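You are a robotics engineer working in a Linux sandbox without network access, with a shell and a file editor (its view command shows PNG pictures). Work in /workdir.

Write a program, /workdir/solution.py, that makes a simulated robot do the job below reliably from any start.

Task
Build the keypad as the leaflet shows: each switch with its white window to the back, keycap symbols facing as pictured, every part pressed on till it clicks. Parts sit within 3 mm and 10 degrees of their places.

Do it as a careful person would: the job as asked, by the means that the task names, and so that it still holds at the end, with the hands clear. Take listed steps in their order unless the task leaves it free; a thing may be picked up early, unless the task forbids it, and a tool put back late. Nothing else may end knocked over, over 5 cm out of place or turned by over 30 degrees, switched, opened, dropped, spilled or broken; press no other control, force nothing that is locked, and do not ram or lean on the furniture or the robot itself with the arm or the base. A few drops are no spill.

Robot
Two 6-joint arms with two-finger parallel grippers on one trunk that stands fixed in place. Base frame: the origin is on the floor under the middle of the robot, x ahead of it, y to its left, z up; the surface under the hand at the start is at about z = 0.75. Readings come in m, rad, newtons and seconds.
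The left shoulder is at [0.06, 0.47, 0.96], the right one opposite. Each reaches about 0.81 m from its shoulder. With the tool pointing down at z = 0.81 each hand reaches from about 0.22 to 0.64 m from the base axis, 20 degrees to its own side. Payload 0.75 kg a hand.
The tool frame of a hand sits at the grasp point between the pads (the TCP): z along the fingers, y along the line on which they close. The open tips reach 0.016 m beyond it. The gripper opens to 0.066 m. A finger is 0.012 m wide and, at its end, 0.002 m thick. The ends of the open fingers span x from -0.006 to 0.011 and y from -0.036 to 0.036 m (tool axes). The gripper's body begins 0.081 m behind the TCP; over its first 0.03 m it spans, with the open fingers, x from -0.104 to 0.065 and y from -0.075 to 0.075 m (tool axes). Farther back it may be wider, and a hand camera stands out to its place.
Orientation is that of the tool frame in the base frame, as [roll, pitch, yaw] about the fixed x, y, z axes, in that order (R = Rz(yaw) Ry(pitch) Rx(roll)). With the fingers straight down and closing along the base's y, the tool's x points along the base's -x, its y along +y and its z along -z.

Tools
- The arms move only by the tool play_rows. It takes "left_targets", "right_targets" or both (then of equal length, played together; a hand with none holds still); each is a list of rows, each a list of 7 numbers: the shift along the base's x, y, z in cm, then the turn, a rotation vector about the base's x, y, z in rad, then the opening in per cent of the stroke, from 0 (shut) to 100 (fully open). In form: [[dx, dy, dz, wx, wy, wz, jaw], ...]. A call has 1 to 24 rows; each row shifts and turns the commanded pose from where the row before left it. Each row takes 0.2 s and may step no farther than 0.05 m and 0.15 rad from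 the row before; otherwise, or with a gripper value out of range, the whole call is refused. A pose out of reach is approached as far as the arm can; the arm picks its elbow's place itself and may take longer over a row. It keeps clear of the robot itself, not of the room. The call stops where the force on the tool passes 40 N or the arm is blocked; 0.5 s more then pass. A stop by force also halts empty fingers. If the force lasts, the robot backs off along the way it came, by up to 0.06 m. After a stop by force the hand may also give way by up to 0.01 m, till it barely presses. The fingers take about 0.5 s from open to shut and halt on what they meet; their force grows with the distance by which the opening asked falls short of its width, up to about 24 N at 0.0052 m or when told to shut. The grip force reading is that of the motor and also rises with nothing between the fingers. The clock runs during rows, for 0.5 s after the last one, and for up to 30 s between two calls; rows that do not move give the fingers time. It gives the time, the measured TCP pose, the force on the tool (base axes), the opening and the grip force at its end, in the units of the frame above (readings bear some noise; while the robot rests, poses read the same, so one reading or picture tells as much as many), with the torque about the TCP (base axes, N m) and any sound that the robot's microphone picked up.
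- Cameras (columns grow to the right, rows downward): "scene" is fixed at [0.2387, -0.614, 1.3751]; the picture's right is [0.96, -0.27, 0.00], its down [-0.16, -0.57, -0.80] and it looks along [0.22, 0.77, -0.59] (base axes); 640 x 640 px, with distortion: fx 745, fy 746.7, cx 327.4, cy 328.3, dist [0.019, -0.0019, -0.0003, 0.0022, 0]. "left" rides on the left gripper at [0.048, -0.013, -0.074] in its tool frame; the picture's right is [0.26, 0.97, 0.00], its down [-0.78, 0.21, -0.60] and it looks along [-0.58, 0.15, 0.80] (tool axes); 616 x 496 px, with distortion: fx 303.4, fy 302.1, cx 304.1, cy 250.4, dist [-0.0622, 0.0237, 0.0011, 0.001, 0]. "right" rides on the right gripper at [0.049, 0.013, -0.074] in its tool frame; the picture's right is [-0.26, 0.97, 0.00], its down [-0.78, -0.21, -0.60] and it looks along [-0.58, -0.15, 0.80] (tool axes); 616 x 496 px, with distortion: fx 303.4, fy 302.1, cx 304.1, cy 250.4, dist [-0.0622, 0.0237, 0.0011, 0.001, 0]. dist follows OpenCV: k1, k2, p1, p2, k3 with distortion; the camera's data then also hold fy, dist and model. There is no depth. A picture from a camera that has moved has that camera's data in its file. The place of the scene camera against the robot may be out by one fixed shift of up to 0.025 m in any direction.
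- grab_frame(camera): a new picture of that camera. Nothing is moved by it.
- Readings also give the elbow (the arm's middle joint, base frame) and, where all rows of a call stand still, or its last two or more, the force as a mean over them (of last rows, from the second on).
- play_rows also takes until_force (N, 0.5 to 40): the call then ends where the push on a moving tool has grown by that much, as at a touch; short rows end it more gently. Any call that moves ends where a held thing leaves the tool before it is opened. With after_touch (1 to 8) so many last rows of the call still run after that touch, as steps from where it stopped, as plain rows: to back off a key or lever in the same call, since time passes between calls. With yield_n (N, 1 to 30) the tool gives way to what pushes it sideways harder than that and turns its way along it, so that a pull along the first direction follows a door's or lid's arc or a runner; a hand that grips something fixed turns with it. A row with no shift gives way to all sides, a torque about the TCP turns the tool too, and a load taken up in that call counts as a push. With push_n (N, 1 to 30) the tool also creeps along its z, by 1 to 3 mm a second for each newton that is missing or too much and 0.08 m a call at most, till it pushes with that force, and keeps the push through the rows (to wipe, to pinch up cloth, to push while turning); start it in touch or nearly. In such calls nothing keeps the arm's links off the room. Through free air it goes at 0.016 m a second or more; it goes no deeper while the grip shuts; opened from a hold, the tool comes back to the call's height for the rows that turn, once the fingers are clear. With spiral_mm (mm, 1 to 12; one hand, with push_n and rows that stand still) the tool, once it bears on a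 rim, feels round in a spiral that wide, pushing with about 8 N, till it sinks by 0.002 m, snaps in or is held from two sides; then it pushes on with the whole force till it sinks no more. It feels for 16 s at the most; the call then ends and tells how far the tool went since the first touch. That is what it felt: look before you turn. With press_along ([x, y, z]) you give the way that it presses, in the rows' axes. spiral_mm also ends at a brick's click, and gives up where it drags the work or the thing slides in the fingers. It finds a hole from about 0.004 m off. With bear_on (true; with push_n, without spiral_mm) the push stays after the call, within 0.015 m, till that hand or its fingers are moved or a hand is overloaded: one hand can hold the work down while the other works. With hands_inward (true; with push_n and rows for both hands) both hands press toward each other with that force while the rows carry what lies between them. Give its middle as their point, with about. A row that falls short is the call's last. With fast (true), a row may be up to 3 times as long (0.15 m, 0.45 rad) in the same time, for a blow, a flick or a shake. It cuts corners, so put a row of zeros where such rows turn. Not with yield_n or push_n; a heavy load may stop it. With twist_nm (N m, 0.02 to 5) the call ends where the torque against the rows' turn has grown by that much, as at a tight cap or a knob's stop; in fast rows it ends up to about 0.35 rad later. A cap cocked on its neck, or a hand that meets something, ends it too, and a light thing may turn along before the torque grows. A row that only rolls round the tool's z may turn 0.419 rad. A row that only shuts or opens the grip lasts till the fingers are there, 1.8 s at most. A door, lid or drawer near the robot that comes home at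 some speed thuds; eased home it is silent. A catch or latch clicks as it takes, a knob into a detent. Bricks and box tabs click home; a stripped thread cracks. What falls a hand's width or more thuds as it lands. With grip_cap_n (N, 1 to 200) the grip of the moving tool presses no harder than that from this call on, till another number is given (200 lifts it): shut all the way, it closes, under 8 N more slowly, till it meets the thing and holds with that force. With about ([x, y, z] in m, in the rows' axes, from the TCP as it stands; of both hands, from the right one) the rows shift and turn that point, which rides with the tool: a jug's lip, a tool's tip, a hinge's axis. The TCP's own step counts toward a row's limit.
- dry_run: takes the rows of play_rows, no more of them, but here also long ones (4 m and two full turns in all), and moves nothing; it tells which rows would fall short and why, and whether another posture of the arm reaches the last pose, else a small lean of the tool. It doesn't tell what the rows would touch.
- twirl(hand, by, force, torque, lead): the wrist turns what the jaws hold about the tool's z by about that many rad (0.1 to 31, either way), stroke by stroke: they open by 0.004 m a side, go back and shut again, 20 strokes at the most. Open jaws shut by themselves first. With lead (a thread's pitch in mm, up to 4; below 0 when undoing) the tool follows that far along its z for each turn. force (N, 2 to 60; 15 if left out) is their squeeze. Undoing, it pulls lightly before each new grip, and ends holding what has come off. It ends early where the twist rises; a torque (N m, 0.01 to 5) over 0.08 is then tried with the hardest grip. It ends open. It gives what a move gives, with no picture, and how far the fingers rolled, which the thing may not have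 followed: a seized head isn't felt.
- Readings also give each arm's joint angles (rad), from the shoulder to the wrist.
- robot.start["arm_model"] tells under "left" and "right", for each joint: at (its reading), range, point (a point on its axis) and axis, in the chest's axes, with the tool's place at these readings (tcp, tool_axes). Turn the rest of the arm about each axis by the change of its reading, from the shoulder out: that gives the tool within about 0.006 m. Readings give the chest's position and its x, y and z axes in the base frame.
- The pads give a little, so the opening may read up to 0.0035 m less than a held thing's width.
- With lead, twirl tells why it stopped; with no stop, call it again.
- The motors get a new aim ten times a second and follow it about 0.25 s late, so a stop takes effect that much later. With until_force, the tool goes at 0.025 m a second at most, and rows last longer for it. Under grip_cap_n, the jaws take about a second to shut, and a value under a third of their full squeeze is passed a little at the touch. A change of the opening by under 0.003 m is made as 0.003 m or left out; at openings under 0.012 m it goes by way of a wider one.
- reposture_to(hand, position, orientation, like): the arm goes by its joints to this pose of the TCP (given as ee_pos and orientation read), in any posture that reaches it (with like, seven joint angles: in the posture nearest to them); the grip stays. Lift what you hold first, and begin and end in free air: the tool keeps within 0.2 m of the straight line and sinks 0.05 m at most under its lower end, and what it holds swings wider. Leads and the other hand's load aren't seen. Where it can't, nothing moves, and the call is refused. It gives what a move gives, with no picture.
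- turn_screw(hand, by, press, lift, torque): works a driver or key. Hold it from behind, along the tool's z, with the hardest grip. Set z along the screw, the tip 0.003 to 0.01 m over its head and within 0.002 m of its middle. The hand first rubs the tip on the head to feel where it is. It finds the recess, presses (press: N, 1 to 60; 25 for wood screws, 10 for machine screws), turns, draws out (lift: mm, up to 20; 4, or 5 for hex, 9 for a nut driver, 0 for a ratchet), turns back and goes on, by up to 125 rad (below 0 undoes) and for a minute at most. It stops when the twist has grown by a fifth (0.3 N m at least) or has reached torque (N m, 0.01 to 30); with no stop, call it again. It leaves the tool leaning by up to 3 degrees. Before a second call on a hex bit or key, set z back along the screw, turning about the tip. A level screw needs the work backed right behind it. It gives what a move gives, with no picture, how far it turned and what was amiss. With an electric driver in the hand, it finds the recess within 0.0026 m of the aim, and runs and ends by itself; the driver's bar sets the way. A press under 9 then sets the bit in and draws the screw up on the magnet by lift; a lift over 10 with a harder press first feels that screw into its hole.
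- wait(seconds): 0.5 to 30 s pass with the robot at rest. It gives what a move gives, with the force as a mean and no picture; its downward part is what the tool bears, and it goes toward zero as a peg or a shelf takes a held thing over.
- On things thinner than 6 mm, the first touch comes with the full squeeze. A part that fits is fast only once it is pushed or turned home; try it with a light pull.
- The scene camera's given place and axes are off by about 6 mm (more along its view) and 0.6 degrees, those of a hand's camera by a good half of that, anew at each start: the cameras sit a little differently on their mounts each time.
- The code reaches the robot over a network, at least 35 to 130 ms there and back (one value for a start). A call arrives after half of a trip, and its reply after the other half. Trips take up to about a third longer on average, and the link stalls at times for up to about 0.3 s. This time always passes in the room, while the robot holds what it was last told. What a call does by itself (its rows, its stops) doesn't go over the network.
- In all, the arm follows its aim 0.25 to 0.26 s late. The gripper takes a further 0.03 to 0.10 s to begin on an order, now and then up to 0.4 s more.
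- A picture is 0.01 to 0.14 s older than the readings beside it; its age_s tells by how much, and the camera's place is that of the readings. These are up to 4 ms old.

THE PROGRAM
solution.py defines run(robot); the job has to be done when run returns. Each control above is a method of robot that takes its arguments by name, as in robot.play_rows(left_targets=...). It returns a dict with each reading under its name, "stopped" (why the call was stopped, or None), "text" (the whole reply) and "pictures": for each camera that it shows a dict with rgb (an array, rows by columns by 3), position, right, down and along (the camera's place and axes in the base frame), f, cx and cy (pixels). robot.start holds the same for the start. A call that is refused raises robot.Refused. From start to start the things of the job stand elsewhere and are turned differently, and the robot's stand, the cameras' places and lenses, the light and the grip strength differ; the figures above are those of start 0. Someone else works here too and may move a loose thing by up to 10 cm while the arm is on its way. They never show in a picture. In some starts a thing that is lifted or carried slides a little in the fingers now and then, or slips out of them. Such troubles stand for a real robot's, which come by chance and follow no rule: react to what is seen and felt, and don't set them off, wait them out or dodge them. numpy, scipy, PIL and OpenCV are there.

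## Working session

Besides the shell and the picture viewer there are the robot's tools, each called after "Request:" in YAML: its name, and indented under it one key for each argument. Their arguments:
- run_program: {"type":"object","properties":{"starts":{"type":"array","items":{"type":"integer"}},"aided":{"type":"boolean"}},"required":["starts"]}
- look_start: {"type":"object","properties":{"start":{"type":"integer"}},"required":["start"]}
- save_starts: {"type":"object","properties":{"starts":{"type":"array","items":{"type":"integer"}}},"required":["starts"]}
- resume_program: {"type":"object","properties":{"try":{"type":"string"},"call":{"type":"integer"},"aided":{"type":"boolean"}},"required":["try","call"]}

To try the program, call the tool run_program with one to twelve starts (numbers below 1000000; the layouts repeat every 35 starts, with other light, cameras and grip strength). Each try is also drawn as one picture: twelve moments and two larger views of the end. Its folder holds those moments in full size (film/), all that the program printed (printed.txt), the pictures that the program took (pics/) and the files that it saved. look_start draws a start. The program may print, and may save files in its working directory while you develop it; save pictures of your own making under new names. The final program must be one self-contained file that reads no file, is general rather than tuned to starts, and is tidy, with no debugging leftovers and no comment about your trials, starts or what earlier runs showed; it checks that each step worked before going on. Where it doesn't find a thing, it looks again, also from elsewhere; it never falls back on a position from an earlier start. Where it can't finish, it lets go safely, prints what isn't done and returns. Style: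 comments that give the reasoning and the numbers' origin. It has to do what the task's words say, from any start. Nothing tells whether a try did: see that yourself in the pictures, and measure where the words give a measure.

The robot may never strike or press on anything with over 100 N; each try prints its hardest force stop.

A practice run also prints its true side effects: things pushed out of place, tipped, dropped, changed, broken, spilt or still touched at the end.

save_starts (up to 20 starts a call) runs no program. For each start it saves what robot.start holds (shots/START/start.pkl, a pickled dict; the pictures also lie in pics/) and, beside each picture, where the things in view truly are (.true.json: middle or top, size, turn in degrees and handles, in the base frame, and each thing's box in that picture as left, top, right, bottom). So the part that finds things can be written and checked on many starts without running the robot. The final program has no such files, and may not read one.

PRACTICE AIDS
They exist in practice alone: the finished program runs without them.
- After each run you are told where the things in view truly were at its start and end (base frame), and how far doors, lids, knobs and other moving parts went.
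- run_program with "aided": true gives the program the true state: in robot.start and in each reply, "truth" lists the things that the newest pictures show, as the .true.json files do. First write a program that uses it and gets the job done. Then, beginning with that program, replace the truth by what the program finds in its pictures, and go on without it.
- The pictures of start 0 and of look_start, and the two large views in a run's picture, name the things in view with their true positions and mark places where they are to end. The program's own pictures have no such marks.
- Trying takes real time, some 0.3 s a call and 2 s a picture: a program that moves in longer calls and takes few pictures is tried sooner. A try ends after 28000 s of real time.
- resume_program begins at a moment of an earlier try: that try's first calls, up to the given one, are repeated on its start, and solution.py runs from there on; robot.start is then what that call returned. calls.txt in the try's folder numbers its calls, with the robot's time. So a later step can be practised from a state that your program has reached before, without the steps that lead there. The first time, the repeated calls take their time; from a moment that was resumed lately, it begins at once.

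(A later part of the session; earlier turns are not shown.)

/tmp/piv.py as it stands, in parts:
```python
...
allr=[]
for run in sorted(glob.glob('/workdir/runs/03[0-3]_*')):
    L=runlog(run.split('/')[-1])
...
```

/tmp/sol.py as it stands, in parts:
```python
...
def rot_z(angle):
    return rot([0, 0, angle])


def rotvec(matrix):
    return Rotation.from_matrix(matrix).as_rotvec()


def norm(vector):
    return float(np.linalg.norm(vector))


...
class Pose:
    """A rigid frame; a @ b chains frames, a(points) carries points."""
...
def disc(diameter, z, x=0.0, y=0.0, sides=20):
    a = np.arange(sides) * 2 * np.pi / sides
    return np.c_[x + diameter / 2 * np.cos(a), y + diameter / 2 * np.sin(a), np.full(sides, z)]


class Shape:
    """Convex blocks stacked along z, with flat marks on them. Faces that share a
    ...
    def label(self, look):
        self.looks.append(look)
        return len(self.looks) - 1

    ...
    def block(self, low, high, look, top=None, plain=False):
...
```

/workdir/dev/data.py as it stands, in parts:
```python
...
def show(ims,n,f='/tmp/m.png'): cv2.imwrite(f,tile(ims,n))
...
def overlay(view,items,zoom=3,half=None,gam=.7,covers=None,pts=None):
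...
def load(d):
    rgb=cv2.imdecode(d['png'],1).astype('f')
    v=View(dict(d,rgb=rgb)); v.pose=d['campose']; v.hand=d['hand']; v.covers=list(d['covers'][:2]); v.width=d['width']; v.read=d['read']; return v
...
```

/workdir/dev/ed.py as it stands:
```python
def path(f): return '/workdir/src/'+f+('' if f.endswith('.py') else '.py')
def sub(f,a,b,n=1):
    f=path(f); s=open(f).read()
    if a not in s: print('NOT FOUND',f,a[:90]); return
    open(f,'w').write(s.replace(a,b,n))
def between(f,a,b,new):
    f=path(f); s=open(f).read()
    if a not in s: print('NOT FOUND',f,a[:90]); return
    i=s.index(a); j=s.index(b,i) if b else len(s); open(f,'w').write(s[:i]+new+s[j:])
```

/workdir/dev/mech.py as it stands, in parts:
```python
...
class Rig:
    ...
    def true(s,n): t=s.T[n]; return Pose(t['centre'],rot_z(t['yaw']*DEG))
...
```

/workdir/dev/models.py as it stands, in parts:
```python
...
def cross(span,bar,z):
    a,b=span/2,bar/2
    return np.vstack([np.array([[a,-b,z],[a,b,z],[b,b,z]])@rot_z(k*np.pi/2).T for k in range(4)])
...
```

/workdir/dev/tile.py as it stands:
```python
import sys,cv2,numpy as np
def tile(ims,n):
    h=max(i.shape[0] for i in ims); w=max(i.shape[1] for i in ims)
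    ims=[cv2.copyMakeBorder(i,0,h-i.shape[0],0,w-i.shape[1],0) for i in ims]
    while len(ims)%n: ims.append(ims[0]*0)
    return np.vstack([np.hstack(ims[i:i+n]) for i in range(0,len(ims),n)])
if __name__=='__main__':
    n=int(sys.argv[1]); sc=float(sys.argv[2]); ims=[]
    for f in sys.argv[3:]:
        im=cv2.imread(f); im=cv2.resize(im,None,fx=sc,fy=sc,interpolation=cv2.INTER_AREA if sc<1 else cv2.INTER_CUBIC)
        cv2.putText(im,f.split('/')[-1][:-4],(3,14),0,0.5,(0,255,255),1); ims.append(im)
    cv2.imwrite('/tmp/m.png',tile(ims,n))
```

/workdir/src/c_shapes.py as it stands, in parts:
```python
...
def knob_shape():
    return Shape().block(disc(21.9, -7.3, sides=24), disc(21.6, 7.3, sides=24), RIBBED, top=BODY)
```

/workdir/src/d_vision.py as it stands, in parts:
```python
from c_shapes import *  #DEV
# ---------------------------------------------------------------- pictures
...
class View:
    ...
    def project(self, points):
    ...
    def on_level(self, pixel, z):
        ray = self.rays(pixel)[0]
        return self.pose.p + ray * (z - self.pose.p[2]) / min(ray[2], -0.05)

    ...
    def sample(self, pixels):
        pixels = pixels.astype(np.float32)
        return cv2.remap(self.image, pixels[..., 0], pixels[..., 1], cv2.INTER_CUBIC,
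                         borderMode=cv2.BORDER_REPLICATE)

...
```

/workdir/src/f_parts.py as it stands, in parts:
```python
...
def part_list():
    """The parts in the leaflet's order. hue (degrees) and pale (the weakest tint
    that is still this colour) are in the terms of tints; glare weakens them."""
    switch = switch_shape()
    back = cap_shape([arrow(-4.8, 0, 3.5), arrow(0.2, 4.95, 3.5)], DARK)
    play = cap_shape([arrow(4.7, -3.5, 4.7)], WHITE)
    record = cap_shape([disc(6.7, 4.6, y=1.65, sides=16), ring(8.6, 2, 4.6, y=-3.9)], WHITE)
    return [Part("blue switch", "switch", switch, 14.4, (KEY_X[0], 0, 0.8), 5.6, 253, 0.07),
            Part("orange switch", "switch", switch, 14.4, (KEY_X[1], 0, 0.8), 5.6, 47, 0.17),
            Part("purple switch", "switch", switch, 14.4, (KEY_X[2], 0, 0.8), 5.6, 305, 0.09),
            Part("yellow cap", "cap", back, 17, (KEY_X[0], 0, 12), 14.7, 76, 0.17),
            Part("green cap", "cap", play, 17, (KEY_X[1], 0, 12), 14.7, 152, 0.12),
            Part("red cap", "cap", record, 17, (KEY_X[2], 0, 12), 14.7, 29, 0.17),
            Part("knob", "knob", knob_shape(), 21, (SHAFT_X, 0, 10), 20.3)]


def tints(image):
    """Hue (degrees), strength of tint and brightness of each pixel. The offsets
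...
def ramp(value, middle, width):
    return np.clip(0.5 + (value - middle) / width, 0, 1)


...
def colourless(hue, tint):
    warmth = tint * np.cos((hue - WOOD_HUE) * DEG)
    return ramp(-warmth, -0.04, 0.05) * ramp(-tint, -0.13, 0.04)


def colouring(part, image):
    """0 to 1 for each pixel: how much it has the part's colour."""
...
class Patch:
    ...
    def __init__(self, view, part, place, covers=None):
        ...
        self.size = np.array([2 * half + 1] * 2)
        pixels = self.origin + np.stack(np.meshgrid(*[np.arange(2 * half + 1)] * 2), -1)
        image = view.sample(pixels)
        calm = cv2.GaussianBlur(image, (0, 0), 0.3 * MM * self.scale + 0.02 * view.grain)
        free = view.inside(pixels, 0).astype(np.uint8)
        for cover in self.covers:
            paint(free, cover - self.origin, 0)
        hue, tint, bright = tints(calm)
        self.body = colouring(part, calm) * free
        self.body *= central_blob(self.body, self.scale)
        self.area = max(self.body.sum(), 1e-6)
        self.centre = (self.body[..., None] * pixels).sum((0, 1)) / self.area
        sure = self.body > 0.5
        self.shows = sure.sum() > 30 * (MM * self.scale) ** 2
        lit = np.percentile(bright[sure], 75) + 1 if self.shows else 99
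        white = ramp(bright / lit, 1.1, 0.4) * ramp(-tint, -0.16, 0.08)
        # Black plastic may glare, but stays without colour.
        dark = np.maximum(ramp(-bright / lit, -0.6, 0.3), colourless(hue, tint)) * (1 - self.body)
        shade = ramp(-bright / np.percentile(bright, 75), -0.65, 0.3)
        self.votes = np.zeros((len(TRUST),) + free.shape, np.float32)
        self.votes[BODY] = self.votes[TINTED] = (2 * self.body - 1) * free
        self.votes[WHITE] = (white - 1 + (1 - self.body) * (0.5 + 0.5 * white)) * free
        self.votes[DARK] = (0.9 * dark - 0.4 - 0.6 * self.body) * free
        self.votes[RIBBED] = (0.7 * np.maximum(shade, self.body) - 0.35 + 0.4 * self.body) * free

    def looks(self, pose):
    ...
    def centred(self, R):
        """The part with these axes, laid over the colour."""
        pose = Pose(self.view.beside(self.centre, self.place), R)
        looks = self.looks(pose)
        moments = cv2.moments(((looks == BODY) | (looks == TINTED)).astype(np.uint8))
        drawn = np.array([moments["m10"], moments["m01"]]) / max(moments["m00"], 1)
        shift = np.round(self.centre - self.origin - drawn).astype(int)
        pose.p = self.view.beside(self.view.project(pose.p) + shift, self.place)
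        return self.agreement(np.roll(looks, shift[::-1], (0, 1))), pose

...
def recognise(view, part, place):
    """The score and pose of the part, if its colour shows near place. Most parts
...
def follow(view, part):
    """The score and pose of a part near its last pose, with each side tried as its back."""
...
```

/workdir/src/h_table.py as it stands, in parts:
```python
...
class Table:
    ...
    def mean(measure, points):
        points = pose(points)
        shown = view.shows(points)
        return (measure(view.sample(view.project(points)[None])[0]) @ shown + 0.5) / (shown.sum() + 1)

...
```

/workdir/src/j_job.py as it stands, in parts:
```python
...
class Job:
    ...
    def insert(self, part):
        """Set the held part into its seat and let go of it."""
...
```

View /tmp/m.png

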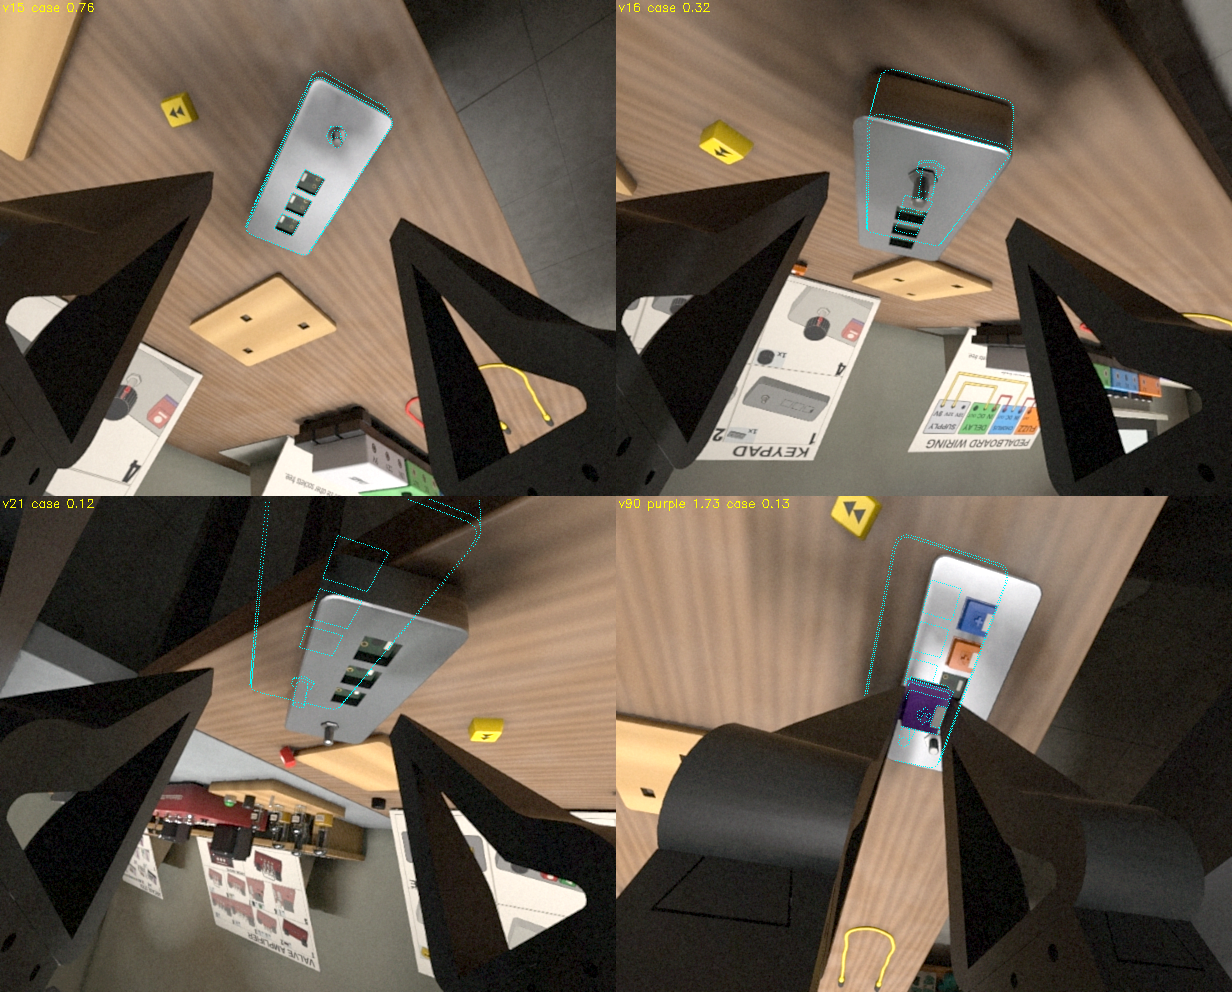

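```bash
cd /workdir && sed -i "s#glob.glob('/workdir/runs/03\[0-3\]_\*')#[f[:-8] for f in glob.glob('/workdir/runs/03[0-3]_*/log.pkl')]#" /tmp/piv.py && python /tmp/piv.py
```

```text
031_start47 left 49 lean [ 0.93 -0.9 ] sd 1.0 -> 1.0 span,along,across (mm) [-0.88 -1.53  1.62] pred along,across @0.2: [-3.16 -3.26] rng [0.57 0.3 ]
031_start58 left 43 lean [ 0.21 -1.47] sd 0.9 -> 0.9 span,along,across (mm) [-2.3   6.82 -0.24] pred along,across @0.2: [-5.13 -0.74] rng [0.16 0.7 ]
032_start55 left 59 lean [-3.1  -0.58] sd 1.0 -> 0.8 span,along,across (mm) [ 0.36 -1.95  3.84] pred along,across @0.2: [-2.02 10.84] rng [0.97 0.88]
032_start59 right 39 lean [ 0.34 -0.54] sd 0.8 -> 0.8 span,along,across (mm) [ 4.88 -1.02 -1.72] pred along,across @0.2: [-1.9  -1.18] rng [0.61 0.11]
032_start70 left 88 lean [-0.73 -0.59] sd 1.7 -> 1.5 span,along,across (mm) [-0.69 -3.86  2.7 ] pred along,across @0.2: [-2.04  2.54] rng [1.11 1.13]
032_start71 left 53 lean [ 1.59 -1.88] sd 0.8 -> 0.7 span,along,across (mm) [ 6.61 -3.39 -0.49] pred along,across @0.2: [-6.55 -5.54] rng [0.73 0.55]
033_start38 left 37 lean [-3.29 -0.07] sd 1.8 -> 1.3 span,along,across (mm) [-13.18  -0.3   14.89] pred along,across @0.2: [-0.26 11.48] rng [0.58 0.41]
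033_start40 right 32 lean [-0.37 -3.04] sd 2.0 -> 1.7 span,along,across (mm) [-5.34 -4.31 -0.37] pred along,across @0.2: [-10.6    1.29] rng [0.89 0.89]
033_start43 right 22 lean [2.84 2.14] sd 1.8 -> 0.4 span,along,across (mm) [  6.65   3.79 -16.12] pred along,across @0.2: [ 7.48 -9.92] rng [0.23 0.39]
033_start44 left 92 lean [ 0.84 -5.53] sd 3.7 -> 2.2 span,along,across (mm) [  9.16 -16.02  -5.11] pred along,across @0.2: [-19.32  -2.94] rng [0.83 1.15]
033_start62 right 57 lean [3.82 0.76] sd 2.3 -> 1.7 span,along,across (mm) [ 2.29  4.52 -6.49] pred along,across @0.2: [  2.66 -13.35] rng [1.03 1.18]
```

```bash
cd /workdir && cat > /tmp/piv2.py <<'E'
import sys,glob; sys.path.insert(0,'/workdir/dev')
from data import *
from j_job import *
np.set_printoptions(precision=1,suppress=True,linewidth=200)
import pickle,os
if not os.path.exists('/tmp/piv.pkl'):
  D={}
  for f in sorted(glob.glob('/workdir/runs/0[23][0-9]_*/log.pkl')):
    if f<'/workdir/runs/026': continue
    try: L=pickle.load(open(f,'rb'))
    except Exception: continue
    for side in('left','right'):
        rows=[]
        for d in L:
            if d['side']!=side or 'hand' not in d or 'notes' not in d: continue
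            for n in d['notes']:
                if n[0] in('track','spot') and n[3] is not None and n[1] in d['truth'] and n[2]>(0.6 if n[1]=='case' else 1.4):
                    if n[0]=='spot' and n[1]!='case': continue
                    t=np.array(d['truth'][n[1]]['centre'])+[0,0,.005*(n[1]=='case')]
                    if norm(n[3].p-t)>0.05: continue
                    rows.append((d['read'],d['hand'],n[3],t,n[1],d['truth'][n[1]]['yaw']))
        if len(rows)>20: D[f.split('/')[-2],side]=rows
  pickle.dump(D,open('/tmp/piv.pkl','wb'))
D=pickle.load(open('/tmp/piv.pkl','rb'))
for (run,side),rows in D.items():
    sh=np.array([.06,.47*(1 if side=='left' else -1),.96]); R=[]
    for read,hand,pose,t,name,yaw in rows:
        a=(read.p-sh); H=rot_z(np.arctan2(a[1],a[0])); lean=rotvec(hand.R@read.R.T)
        rise=(hand@TIPS_IN_TOOL.inv()).p[2]-read.p[2]
        R.append([*(H.T@(pose.p-t-rise*UP)),*(H.T@lean),*(H.T@np.cross(lean,read.R[:,2])),*(H.T@read.R[:,2]),*(H.T@read.R[:,0])])
    R=np.array(R); R=R[np.linalg.norm(R[:,3:6]-R[-1,3:6],axis=1)<0.015]
    if len(R)<15: continue
    print(run,side[0],len(R),'lean',R[-1,3:5]/DEG,'mean',R[:,:2].mean(0)*1e3,'shift@.2',R[:,6:8].mean(0)*200,'sd',*[(R[:,:3]+l*R[:,6:9]).std(0)*1e3 for l in(0,.1,.2)])
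E
python /tmp/piv2.py
```

```text
026_start51 l 25 lean [-1.2  0.6] mean [-0.9 -0. ] shift@.2 [-1.8 -3.6] sd [2.  1.7 1.3] [2.  1.6 1.6] [2.  1.6 2.2]
026_start56 l 29 lean [0.3 1.7] mean [-0.9 -2.8] shift@.2 [-5.6  1.1] sd [4.8 3.2 3.1] [4.7 3.2 3.1] [4.6 3.2 3.1]
027_start47 l 22 lean [ 0.9 -0.9] mean [-0.9  2.4] shift@.2 [3.  3.1] sd [0.7 1.4 0.6] [0.7 1.4 0.6] [0.7 1.4 0.7]
027_start58 l 56 lean [-0.1 -1. ] mean [-2.3  3.5] shift@.2 [ 3.3 -0.3] sd [1.3 1.4 2.1] [1.3 1.4 2.2] [1.3 1.4 2.3]
031_start47 l 57 lean [ 0.9 -0.9] mean [-0.6  2.9] shift@.2 [3.1 3.2] sd [0.6 1.3 1. ] [0.6 1.2 1. ] [0.6 1.2 1. ]
031_start58 l 51 lean [ 0.2 -1.5] mean [-1.1  3.4] shift@.2 [5.1 0.7] sd [1.4 1.2 0.9] [1.3 1.2 0.9] [1.3 1.2 0.9]
032_start55 l 72 lean [-3.1 -0.6] mean [-1.3  1.2] shift@.2 [  2.  -10.7] sd [1.7 1.5 1. ] [1.7 1.5 0.9] [1.7 1.5 1.2]
032_start59 r 45 lean [ 0.3 -0.5] mean [ 0.7 -0.8] shift@.2 [1.9 1.2] sd [1.  1.3 0.8] [1.  1.3 0.9] [1.  1.3 0.9]
032_start70 l 102 lean [-0.7 -0.6] mean [1.1 1.1] shift@.2 [ 2.8 -2.3] sd [1.2 2.  1.6] [1.3 1.9 1.5] [1.3 1.9 1.5]
032_start71 l 62 lean [ 1.6 -1.9] mean [-3.2  3.7] shift@.2 [6.5 5.5] sd [1.5 1.9 0.8] [1.5 1.8 0.9] [1.6 1.7 1.2]
033_start40 r 42 lean [-0.4 -3. ] mean [-2.2 -5.5] shift@.2 [11.8 -0.8] sd [1.9 1.9 1.9] [1.9 1.9 1.6] [2.  1.9 1.9]
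033_start43 r 33 lean [2.8 2.1] mean [5.1 4.5] shift@.2 [-7.5  9.8] sd [2.5 1.1 1.7] [2.5 1.1 1.4] [2.4 1.2 1.1]
033_start44 l 110 lean [ 0.8 -5.5] mean [-5.6 12.7] shift@.2 [18.8  2.8] sd [4.2 5.8 3.7] [4.3 5.8 2.7] [4.4 5.8 2.7]
033_start62 r 69 lean [3.8 0.8] mean [3.1 3.8] shift@.2 [-2.5 12.7] sd [3.1 2.8 2.1] [3.1 2.6 1.7] [3.  2.5 2.1]
```

```bash
cd /workdir && for r in 031_start47 032_start59 032_start70 033_start40; do echo == $r; awk '/gripped knob/{p=1} p' runs/$r/out.txt | grep -v "track case\|spot case" | sed -E 's/ +/ /g; s/\[ /[/g; s/^[0-9]+s //' | cut -c1-125 | head -22; done; python - <<'E'
import json,glob,collections
c=collections.defaultdict(list)
for s in range(35):
    seen={}
    for f in glob.glob(f'/workdir/shots/{s}/pics/*.true.json'):
        j=json.load(open(f)); j=j if isinstance(j,list) else j.get('things',j)
        for t in j: seen[t['name']]=t
    for n,t in seen.items():
        k=n.split()[-1]
        if k in('switch','keycap','knob','case'): c[k].append((round(t['centre'][2]*1000),t.get('tilt')))
for k in c: print(k,collections.Counter(c[k]))
E
```

```text
== 031_start47
v93 gripped knob 20.6 [0.7 0.5 1.1]
v93 set down knob [0.3 1. -1. ] [-0.5 1.1 3.2] 0.35
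v94 spot knob 1.78 [329.5 93. 755.2] y2 T1 ERR [1.5 1. -2.8] y-44 T0
v95 track knob 1.8 [329.9 93.2 754.9] y3 T1 ERR [1.9 1.2 -3.1] y-43 T0
v96 track knob 1.72 [329.8 93.1 755.3] y2 T2 ERR [1.8 1.1 -2.7] y-44 T0
v96 gripped knob 20.4 [-0.3 0.5 -0.4]
v97 in hand knob 1.64 [-0.7 0.2 -3.9] [-0. 1.2]
v97 gauge [0.8 4.2 64.7] [-0. 0.7 -0. ] TRUE [-0.5 4.4 66. ] y104 T2 F [4. -5.5 -3.3]
v98 in hand knob 1.62 [-0.5 0.2 -4.2] [-0.3 1.4]
v98 gauge [-2.1 -0.3 28.3] [0.8 -1. -0.2] TRUE [-2.8 -0.5 29. ] y104 T3 F [-0.2 -0.6 3.7]
v98 landed [0.3 -0.4 -0.9] [-3.4 4.6 8. ]
v98 landed [1. 0.5 -1.9] [-0.6 0. 6.2]
v99 in hand knob 1.08 [-0.2 0.1 -4.6] [-0.4 1.8]
v99 gauge [-0.3 -0.4 18.5] [0.3 -0.9 0.1] TRUE [-1.3 -0.5 19. ] y104 T3 F [-0.6 0. 6.2]
v99 press 14 [0.2 -2. 13.2] [303.3 176.8 776.8] []
v99 press 19 [-0.5 -0.8 17.9] [303.5 176.9 775.5] ['heard: snap']
v100 inspect knob 1.12 [0.8 0.1 -2.1] [-1.1 2.1 -0.6] TRUE [0.8 0. 10. ] y106 T0
v100 SEATED knob TRUE [0.8 0. 10. ] y106 T0
v100 MB 407
== 032_start59
v77 gripped knob 20.7 [-0.3 -0.9 -1.3]
v78 in hand knob 1.42 [-1.7 -0.5 -4.4] [0.1 0.7]
v78 gauge [-0.3 -4. 65.3] [1.5 -0.7 -0.1] TRUE [1.8 -3.6 67. ] y33 T2 F [1.9 3.5 -1.9]
v79 in hand knob 0.86 [-1. -0.4 -5.2] [0.3 -0.7]
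v79 gauge [1.5 -1.7 28.7] [-0.6 3. -0.3] TRUE [2.2 -2.2 30. ] y33 T3 F [1.9 2.5 3.9]
v80 in hand knob 0.88 [-0.8 -0.3 -5.5] [0.3 -1.7]
v80 gauge [0.2 -1.7 27.2] [-0.5 1. 0.1] TRUE [0.8 -1.8 29. ] y34 T1 F [-0.1 1.6 2.6]
v80 landed [-0. -0. -1.9] [-1.3 -4.1 3.5]
v81 in hand knob 0.84 [-0.7 -0.2 -5.7] [0.2 -1.1]
v81 gauge [0.6 -0.1 18.8] [-0. 0.3 0.2] TRUE [1.2 -0.5 20. ] y34 T0 F [-1.3 -4.1 3.5]
v81 press 14 [-0.9 -3.8 15.4] [270.3 -94.5 773.6] ['heard: snap']
v82 inspect knob 1.11 [-0.6 0.2 -2.3] [1.5 3.3 -1.3] TRUE [-0.6 -0.5 10. ] y32 T0
v82 SEATED knob TRUE [-0.6 -0.5 10. ] y32 T0
v82 MB 408
== 032_start70
v120 gripped knob 20.5 [-0.6 0.3 -0.4]
v121 in hand knob 1.47 [0.8 0.2 -4.3] [-0.1 0. ]
v121 gauge [2. -2.7 62.2] [0.4 -0.3 -0.2] TRUE [2. -2.2 64. ] y107 T0 F [13.5 -1.9 -2.8]
v122 in hand knob 1.43 [1. 0.2 -4.6] [-0. -0.4]
v122 gauge [1. -1. 31.] [0.1 -1.9 0.1] TRUE [1.4 -1. 32. ] y107 T0 F [1.5 -1. 3.2]
v122 landed [-1.1 0.7 -0.4] [-9.4 0.7 4.6]
v122 landed [-0. 1.2 -2.8] [-1.5 0.1 2.8]
v123 in hand knob 1.42 [1.1 0.3 -4.8] [-0.2 -1.7]
v123 gauge [-0.1 0.2 17.5] [-0.2 -2.2 -0.6] TRUE [-0.3 -0. 18. ] y106 T1 F [-1.5 0.1 2.8]
v123 press 14 [2.5 0.2 13.3] [542.2 392.2 772.9] []
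v123 press 19 [-5.4 0.5 21.1] [542.2 392.5 772. ] []
v123 press 24 [-1.3 1.1 29.7] [542.3 392.5 771.9] []
v123 press 29 [-11.9 1.7 36.4] [542.4 392.6 771.8] []
v124 in hand knob 1.45 [-0.2 0.5 -7.9] [-0.1 0.3]
v124 gauge [2. -1.3 29.8] [0.5 3.1 -0.8] TRUE [0.7 -1. 32. ] y105 T2 F [-12.1 2.4 0.7]
v125 in hand knob 1.47 [0.3 0.3 -8.4] [0. 0.6]
v125 gauge [1.5 0.2 24.2] [-0.6 -0.4 0.4] TRUE [1. -0. 25.] y106 T1 F [13.1 -0.8 -3.5]
v125 landed [0.7 0.1 1.2] [2.6 -0.5 2.8]
v125 landed [-2.7 -0.8 -0.7] [-4.1 0. 3.5]
v125 landed [-1.8 -0.3 -0.8] [-4.5 -0.9 2.2]
v125 landed [0.7 1. -1. ] [-4.6 0.8 2.3]
v125 landed [0.8 -0.7 -1.1] [-1.2 -0.6 2.5]
== 033_start40
v98 gripped knob 20.7 [-0.4 0. -0.2]
v99 in hand knob 1.46 [-0.9 -0.4 -2.9] [0.1 0.2]
v99 gauge [-0.9 -0.1 61.9] [-0.1 1. -0.2] TRUE [-3. -0. 65.] y-36 T0 F [-8.3 -12. -0.2]
v100 in hand knob 0.95 [-0.8 -0.3 -3. ] [-0.2 1.2]
v100 gauge [2. 0.7 26.7] [-0.1 0.6 -0.2] TRUE [0.9 0.9 30. ] y-36 T2 F [2.1 2.9 3.8]
v100 landed [-0.4 0.8 -2.7] [-1.4 -2.2 4.1]
v101 in hand knob 0.86 [-0.7 -0.3 -3.1] [-0.1 0.8]
v101 gauge [-0. 1. 17.6] [0.2 0.3 0.3] TRUE [-1.3 1.4 20. ] y-36 T1 F [-1.4 -2.2 4.1]
v101 press 14 [-2.5 -4.4 15.7] [358.2 -38.7 772.2] []
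v101 press 18 [-3.6 -6.2 20.8] [358.3 -38.7 772.3] []
v102 in hand knob 0.49 [-0.8 -0.1 -3.3] [-0. 0.3]
v102 SETBACK the knob has turned in the fingers
v103 set down knob [-2.2 -1.6 -2.8] [-9.6 -7.8 3.4] 1.35
v105 spot knob 1.49 [449.4 -160.2 755.6] y-7 T0 ERR [2.4 -5.2 -2.4] y9 T0
v106 track knob 1.63 [449.7 -158.9 753.2] y-8 T1 ERR [2.7 -3.9 -4.8] y8 T0
v107 track knob 1.58 [449.9 -159.2 753.8] y-13 T1 ERR [2.9 -4.2 -4.2] y3 T0
v107 gripped knob 20.6 [0.7 0.7 -0.3]
v108 in hand knob 1.56 [1.6 -0.4 -3.4] [0.2 1.2]
v108 gauge [0.2 -1.7 63.8] [-0.2 1.8 -0.1] TRUE [-1.8 -1.3 67. ] y-70 T1 F [-7.8 -9.9 -0.9]
v109 in hand knob 0.97 [1.7 -0.3 -3.6] [-0.3 0.8]
v109 gauge [2.7 -0.1 28.4] [0. -2.4 0.1] TRUE [1.9 0.5 32. ] y-70 T3 F [0.8 2.2 3.3]
v109 landed [-0.2 0.2 -2.4] [-1.9 -2.6 2.1]
case Counter({(767, 0): 35})
switch Counter({(759, 0): 103, (758, 79): 1, (758, 92): 1})
keycap Counter({(755, 0): 84, (764, 0): 16, (755, 180): 1, (760, 41): 1, (760, 53): 1, (762, 46): 1, (761, 39): 1})
knob Counter({(758, 0): 25, (767, 0): 8, (762, 33): 1, (762, 32): 1})
```

```bash
cd /workdir && python - <<'E'
import json,glob
for f in glob.glob('/workdir/shots/0/pics/*scene*.true.json'):
    j=json.load(open(f)); j=j if isinstance(j,list) else j.get('things',j)
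    for t in j:
        if 'knob' in t['name'] or 'red' in t['name'] or 'blue' in t['name']: print(t)
E
cat > /tmp/kn.py <<'E'
import sys,glob,pickle,os; sys.path.insert(0,'/workdir/dev')
from data import *
from j_job import *
if not os.path.exists('/tmp/kn.pkl'):
  D=[]
  for f in sorted(glob.glob('/workdir/runs/0[23][0-9]_*/log.pkl')):
    if f<'/workdir/runs/026': continue
    L=pickle.load(open(f,'rb')); ref={'left':[],'right':[]}
    for d in L:
        for n in d.get('notes',[]):
            if n[0]=='track' and n[3] is not None and n[1]!='knob' and n[1] in d['truth'] and n[2]>(0.6 if n[1]=='case' else 1.4) and d['hand'].R[2,2]<-.98:
                ref[d['side']].append(n[3].p[2]-d['truth'][n[1]]['centre'][2]-.005*(n[1]=='case'))
    for i,d in enumerate(L):
        for n in d.get('notes',[]):
            if n[1]=='knob' and n[3] is not None and 'knob' in d['truth']:
                D.append((f.split('/')[-2],i,d,n,np.median(ref[d['side']][-25:]) if ref[d['side']] else np.nan))
  pickle.dump(D,open('/tmp/kn.pkl','wb'))
D=pickle.load(open('/tmp/kn.pkl','rb'))
if __name__=='__main__':
  import collections
  print(collections.Counter((n[0],d['truth']['knob']['tilt']>20) for _,_,d,n,_ in D))
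  K=part_list()[-1]
  S=[(r,i,load(d),n,d['truth']['knob']['centre'][2]+ref) for r,i,d,n,ref in D if n[0] in('track','spot') and d['truth']['knob']['tilt']<3 and n[2]>1.2 and np.isfinite(ref) and d['hand'].R[2,2]<-.95]
  print(len(S))
  for lo,hi,h in[(21.9,21.6,14.6),(22,22,16),(21.5,21.5,16),(21,21,16),(22,21,16),(22,20.5,16),(21,21,14.6)]:
    K.shape=Shape().block(disc(lo,-h/2,sides=24),disc(hi,h/2,sides=24),RIBBED,top=BODY); o=[]
    for r,i,v,n,z in S:
        K.pose=Pose(v.on_level(v.project(n[3].p),z)); s,p=follow(v,K); o.append((s,(p.p[2]-z)*1e3,v.pose.p[2]-z))
    o=np.array(o); near=o[:,2]<.125
    print(lo,hi,h,'score %.3f'%o[:,0].mean(),'near %.1f sd %.1f'%(o[near,1].mean(),o[near,1].std()),'far %.1f sd %.1f'%(o[~near,1].mean(),o[~near,1].std()))
E
python /tmp/kn.py
```

```text
{'name': 'blue key switch', 'centre': [0.516, 0.027, 0.759], 'size': [0.016, 0.016, 0.018], 'yaw': -1.0, 'tilt': 0, 'foot_top_z': [0.75, 0.768], 'box': [407, 393, 423, 409]}
{'name': 'red keycap', 'centre': [0.304, -0.143, 0.755], 'size': [0.018, 0.018, 0.01], 'yaw': 27.0, 'tilt': 0, 'foot_top_z': [0.75, 0.76], 'box': [265, 541, 289, 565]}
{'name': 'volume knob', 'centre': [0.529, 0.219, 0.767], 'size': [0.022, 0.022, 0.015], 'yaw': 104.0, 'tilt': 0, 'foot_top_z': [0.759, 0.775], 'box': [368, 299, 384, 316]}
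Counter({('in hand', False): 55, ('track', False): 29, ('spot', False): 27, ('spot', True): 16, ('track', True): 12, ('in hand', True): 1})
44
21.9 21.6 14.6 score 1.547 near -2.0 sd 1.1 far -2.4 sd 1.3
22 22 16 score 1.530 near -4.5 sd 1.2 far -4.9 sd 1.7
21.5 21.5 16 score 1.544 near -2.6 sd 1.4 far -2.9 sd 1.4
21 21 16 score 1.552 near -0.7 sd 1.4 far -0.5 sd 1.4
22 21 16 score 1.558 near -2.5 sd 1.5 far -2.0 sd 1.8
22 20.5 16 score 1.529 near -1.2 sd 1.6 far -0.0 sd 2.3
21 21 14.6 score 1.548 near 0.8 sd 1.1 far 1.0 sd 1.5
```

```bash
cd /workdir && python - <<'E'
import sys; sys.path.insert(0,'dev')
from ed import *
sub('c_shapes','disc(21.9, -7.3, sides=24), disc(21.6, 7.3, sides=24)','disc(21.2, -7.7, sides=24), disc(21, 7.7, sides=24)')
sub('f_parts','(SHAFT_X, 0, 10), 20.3)','(SHAFT_X, 0, 10), 20.7)')
E
cat > /tmp/kn2.py <<'E'
import sys; sys.path.insert(0,'/tmp')
from kn import *
K=part_list()[-1]; ims=[]; bad=0; rows=[]
for r,i,d,n,ref in D:
    t=d['truth']['knob']
    if n[0]=='in hand' or (t['tilt']<20 and n[0]!='spot'): continue
    v=load(d)
    if norm((n[3].p-t['centre'])[:2])>0.03: continue
    s,p=recognise(v,K,v.on_level(v.project(n[3].p),TABLE+.012))
    if p is None: print(r,i,'none'); continue
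    T=min(p.tilt,np.pi-p.tilt)/DEG; tt=min(t['tilt'],180-t['tilt'])
    ok=abs(T-tt)<12; bad+=not ok; rows.append((t['tilt']>20,s))
    if t['tilt']>20 or not ok:
        if not ok: print(r,i,n[0],'T',round(p.tilt/DEG),t['tilt'],[round(x[0],2) for x in recognise.last])
        ims.append((ok,label(overlay(v,[(K.shape,p)],zoom=2,half=50),f"{r[-2:]}v{i} {p.tilt/DEG:.0f}/{t['tilt']} {s:.2f}")))
rows=np.array(rows); print('bad',bad,'of',len(rows),'score up',np.percentile(rows[rows[:,0]==0,1],[0,10,50]).round(2).tolist(),'lying',np.percentile(rows[rows[:,0]==1,1],[0,10,50]).round(2).tolist())
show([im for ok,im in sorted(ims,key=lambda x:x[0])][:18],6)
E
python /tmp/kn2.py
```

```text
033_start38 124 spot T 45 90 [0.41, -0.11, 0.81, 1.14]
033_start38 125 spot T 46 90 [0.37, -0.03, 0.77, 1.31]
033_start38 126 track T 50 90 [0.54, 0.25, 0.95, 1.01]
033_start38 127 track T 24 90 [0.78, 0.27, 0.83, 1.05]
033_start38 129 spot T 52 90 [0.49, -0.11, 0.82, 1.03]
033_start38 130 spot T 44 90 [0.4, -0.12, 0.72, 1.37]
033_start38 131 track T 43 90 [0.52, -0.16, 0.65, 1.21]
033_start38 132 track T 32 90 [0.68, -0.11, 0.76, 1.44]
033_start38 134 spot T 29 90 [0.52, -0.14, 0.66, 1.46]
033_start38 135 track T 27 90 [0.53, -0.04, 0.94, 1.27]
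033_start38 137 spot T 50 90 [0.47, 0.04, 0.94, 1.41]
033_start38 138 spot T 41 90 [0.52, -0.11, 0.73, 1.2]
033_start38 141 spot T 43 90 [0.61, -0.08, 0.73, 1.33]
033_start38 142 spot T 42 90 [0.3, 0.11, 0.78, 1.48]
033_start38 143 track T 28 90 [0.55, -0.11, 0.74, 1.27]
033_start38 144 track T 22 90 [0.89, -0.04, 0.76, 1.02]
033_start38 146 spot T 46 90 [0.58, 0.0, 0.9, 1.46]
033_start38 148 track T 1 90 [1.53, 0.03, 0.66, 1.53]
033_start38 151 spot T 48 90 [0.49, -0.03, 0.76, 1.34]
033_start38 152 track T 53 90 [0.35, 0.21, 0.81, 0.84]
033_start38 154 spot T 47 90 [0.85, -0.05, 0.74, 1.27]
033_start38 155 spot T 49 90 [0.49, -0.1, 0.75, 1.14]
033_start38 156 track T 41 90 [0.22, -0.14, 0.57, 0.98]
bad 23 of 45 score up [1.34, 1.44, 1.62] lying [0.84, 1.01, 1.22]
```

View /tmp/m.png

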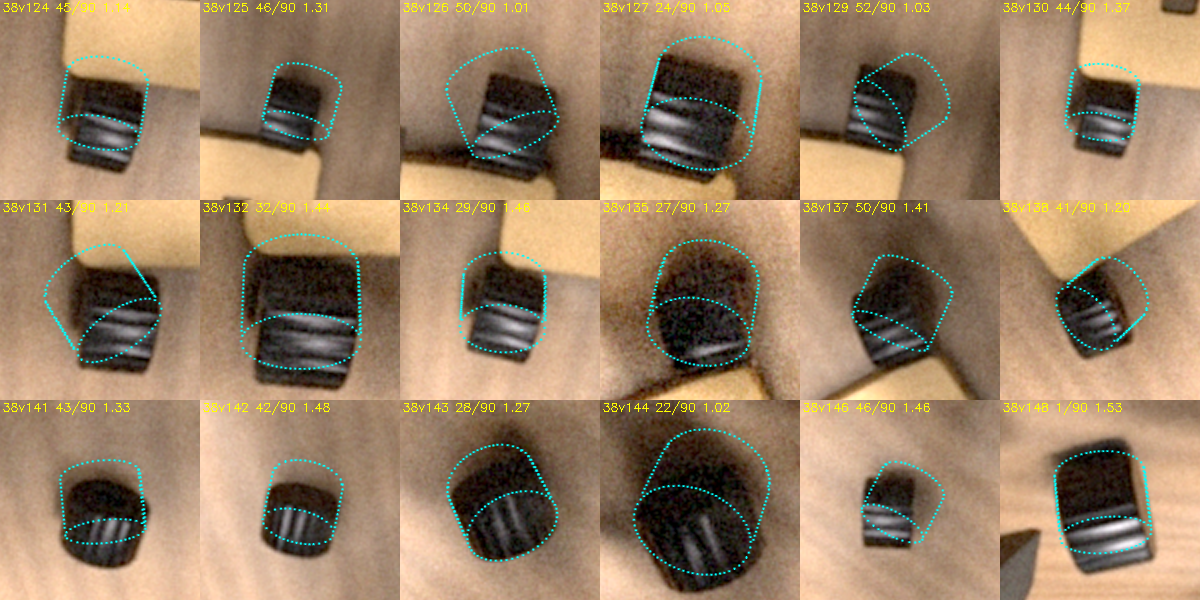

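```bash
cd /workdir && cat > /tmp/kn3.py <<'E'
import sys; sys.path.insert(0,'/tmp')
from kn import *
K=part_list()[-1]; ims=[]; seen=set()
for r,i,d,n,ref in D:
    t=d['truth']['knob']
    key=(r,n[0],t['tilt']>20)
    if key in seen and not(t['tilt']>20 and i%5==0): continue
    seen.add(key)
    if n[0]=='track' and t['tilt']<20: continue
    v=load(d); c=v.project(n[3].p); sc=v.focal[0]/((n[3].p-v.pose.p)@v.pose.R[:,2]); h=int(20*MM*sc)
    px=c.astype(int)-h+np.stack(np.meshgrid(*[np.arange(2*h+1)]*2),-1); im=v.sample(px)
    calm=cv2.GaussianBlur(im,(0,0),.3*MM*sc+.02*v.grain); hue,tint,br=tints(calm)
    rel=br/np.percentile(br,75)
    a=(255*np.clip(im[:,:,::-1]/np.percentile(im,99.5),0,1)**.7).astype('uint8')
    b=(255*np.dstack([colourless(hue,tint),ramp(-rel,-.3,.1),ramp(-rel,-.45,.1)])).astype('uint8')
    ims.append(label(np.hstack([cv2.resize(x,(100,100)) for x in(a,b)]),f"{r[-2:]}v{i}"))
show(ims[:36],6)
E
python /tmp/kn3.py
```

```text
(no output)
```

View /tmp/m.png

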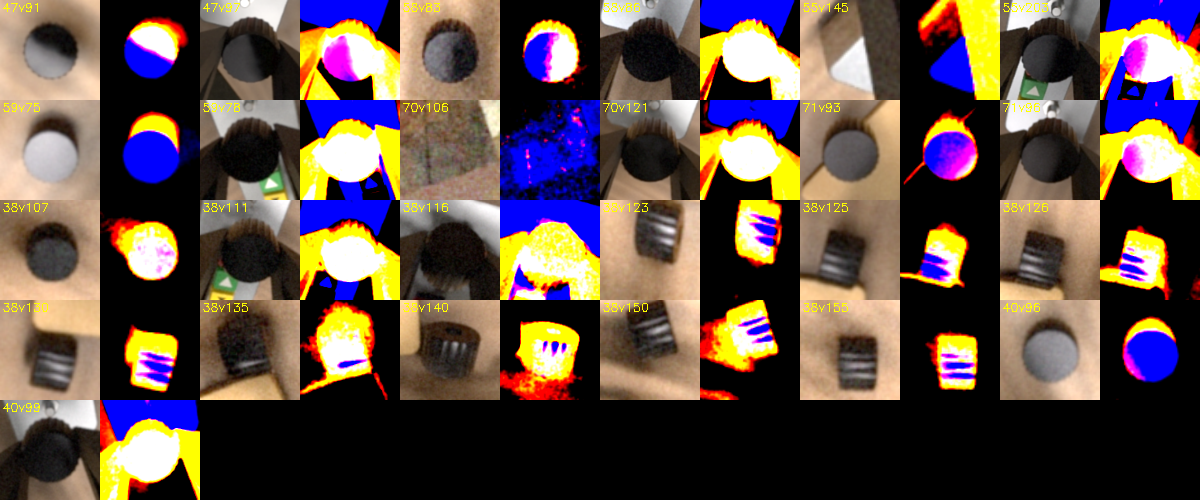

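```bash
cd /workdir && python - <<'E'
import sys; sys.path.insert(0,'dev')
from ed import *
sub('f_parts','''        self.body = colouring(part, calm) * free
''','''        self.body = colouring(part, calm) * free
        shade = bright / np.percentile(bright, 75)
        if part.kind == "knob" and covers is None:
            # Its sides mirror the wood, but are darker than any shadow on it.
            self.body = np.maximum(self.body, ramp(-shade, -0.3, 0.1) * free)
''')
sub('f_parts','''        shade = ramp(-bright / np.percentile(bright, 75), -0.65, 0.3)
''','')
sub('f_parts','''        self.votes[RIBBED] = (0.7 * np.maximum(shade, self.body) - 0.35 + 0.4 * self.body) * free
''','''        self.votes[RIBBED] = np.maximum(self.votes[BODY], (0.7 * ramp(-shade, -0.5, 0.3) - 0.7) * free)
''')
sub('f_parts','((looks == BODY) | (looks == TINTED))','np.isin(looks, (BODY, TINTED, RIBBED))')
E
python /tmp/kn2.py
```

```text
033_start38 107 spot T 16 0 [1.32, 1.21, 1.38, 1.45]
033_start38 144 track T 22 90 [1.01, 0.97, 1.06, 1.11]
033_start38 150 spot T 48 90 [0.89, 0.96, 1.21, 1.25]
bad 3 of 45 score up [1.24, 1.4, 1.53] lying [1.11, 1.22, 1.43]
```

View /tmp/m.png

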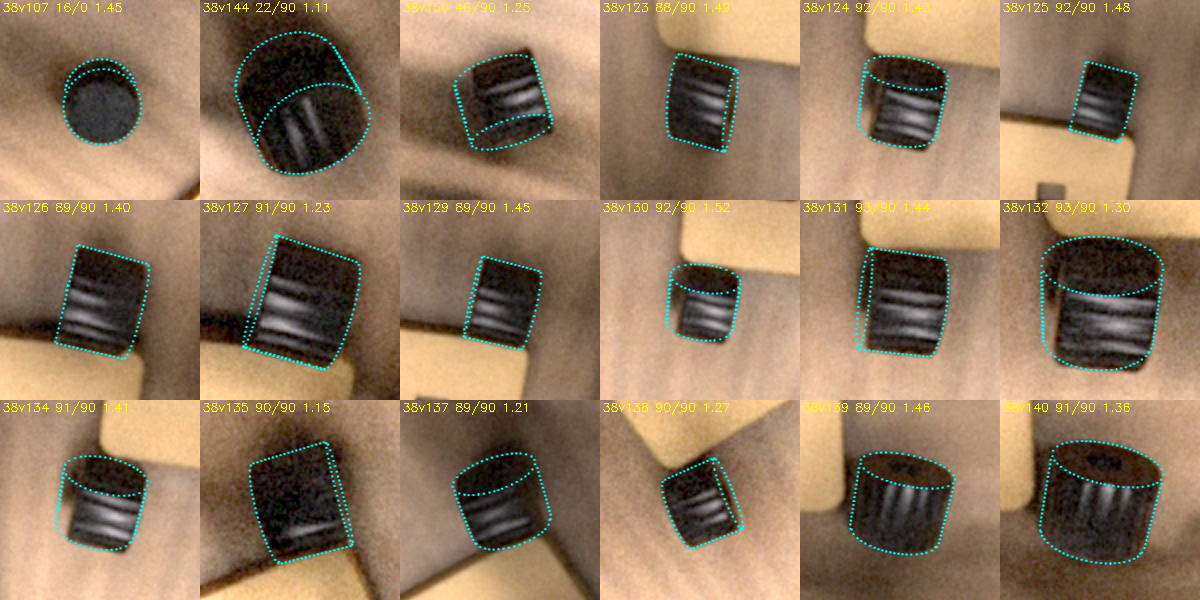

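```bash
cd /workdir && grep -n "SETBACK" runs/033_start62/out.txt runs/032_start55/out.txt | sed -E 's/^runs\/[0-9]+_start//; s/stopped in row [0-9]+ \([a-z]+ hand\): //' | cut -c1-110 | awk -F'SETBACK' '{c[$2]++; if(c[$2]<=2) print}'; grep -n -B8 -m1 "SETBACK.*\(fell short\|do not get\|finger lands\)" runs/033_start62/trace.txt | sed -E 's/ +/ /g; s/\[ /[/g' | cut -c1-190
```

```text
62/out.txt:36:132s v24 SETBACK the orange switch is no longer there
62/out.txt:101:340s v53 SETBACK the yellow cap was not gripped
62/out.txt:131:462s v69 SETBACK the held thing left the tool; the commanded pose is now the measured one
62/out.txt:143:509s v76 SETBACK the held thing left the tool; the commanded pose is now the measured one
62/out.txt:155:549s v83 SETBACK the yellow cap is no longer there
62/out.txt:167:596s v90 SETBACK a finger lands on something beside the yellow cap
62/out.txt:173:616s v94 SETBACK a finger lands on something beside the yellow cap
62/out.txt:205:748s v110 SETBACK the yellow cap does not come to hand
62/out.txt:237:855s v126 SETBACK the yellow cap does not come to hand
55/out.txt:13:160s v37 SETBACK the case is not to be seen
55/out.txt:34:281s v55 SETBACK the blue switch is no longer there
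55/out.txt:109:452s v81 SETBACK the orange switch has slid up between the fingers
55/out.txt:114:473s v85 SETBACK the orange switch is no longer there
55/out.txt:124:500s v91 SETBACK the orange switch has turned in the fingers
55/out.txt:273:939s v176 SETBACK the knob is not to be seen
55/out.txt:280:1036s v195 SETBACK the knob is no longer there
442-588s v88 spot yellow cap 1.52 [258.9 -133.5 762.3] y-52 T112 ERR [-1.1 6.5 4.3] y175 T104
443-588s v88 ferry yellow cap 3.1 right y27/l35 -> [330. -70. 750.] y-0/l-35
444- # r 8 [-16.5 -0.9 -19.2] -> [242.9 -139. 801. ] F [1.6 3.5 0.5] w 45.1 aim-q [50.6 25.1 41.5 -289.2 61.9 362.3] 
445-591s v89 track yellow cap 1.3 [246.9 -127.1 760.3] y-53 T117 ERR [-13.1 12.9 2.3] y174 T104
446- # r 4 [-3.4 8.5 -35.1] -> [241.9 -141.3 799.9] F [-0.3 -1.3 2.5] w 45.1 aim-q [55.2 144.4 -19.9 -402.6 58.7 490.4] 
447-592s v90 track yellow cap 1.28 [248.4 -126.2 760. ] y-142 T122 ERR [-11.6 13.8 2. ] y85 T104
448- # r 6 [-3.5 2.3 -0.7] -> [239. -139.2 802.1] F [0.3 -1.3 4.2] w 45.1 aim-q [45.5 140.7 -15.6 -402.8 52.5 508.6] 
449- # r 9 [1.4 3.5 -11.4] -> [238.1 -141.2 802.3] F [-0.6 -2.9 3.4] w 33.0 aim-q [32.7 175.1 -24.8 -497.8 38.7 624.2] 
450:596s v90 SETBACK a finger lands on something beside the yellow cap
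```

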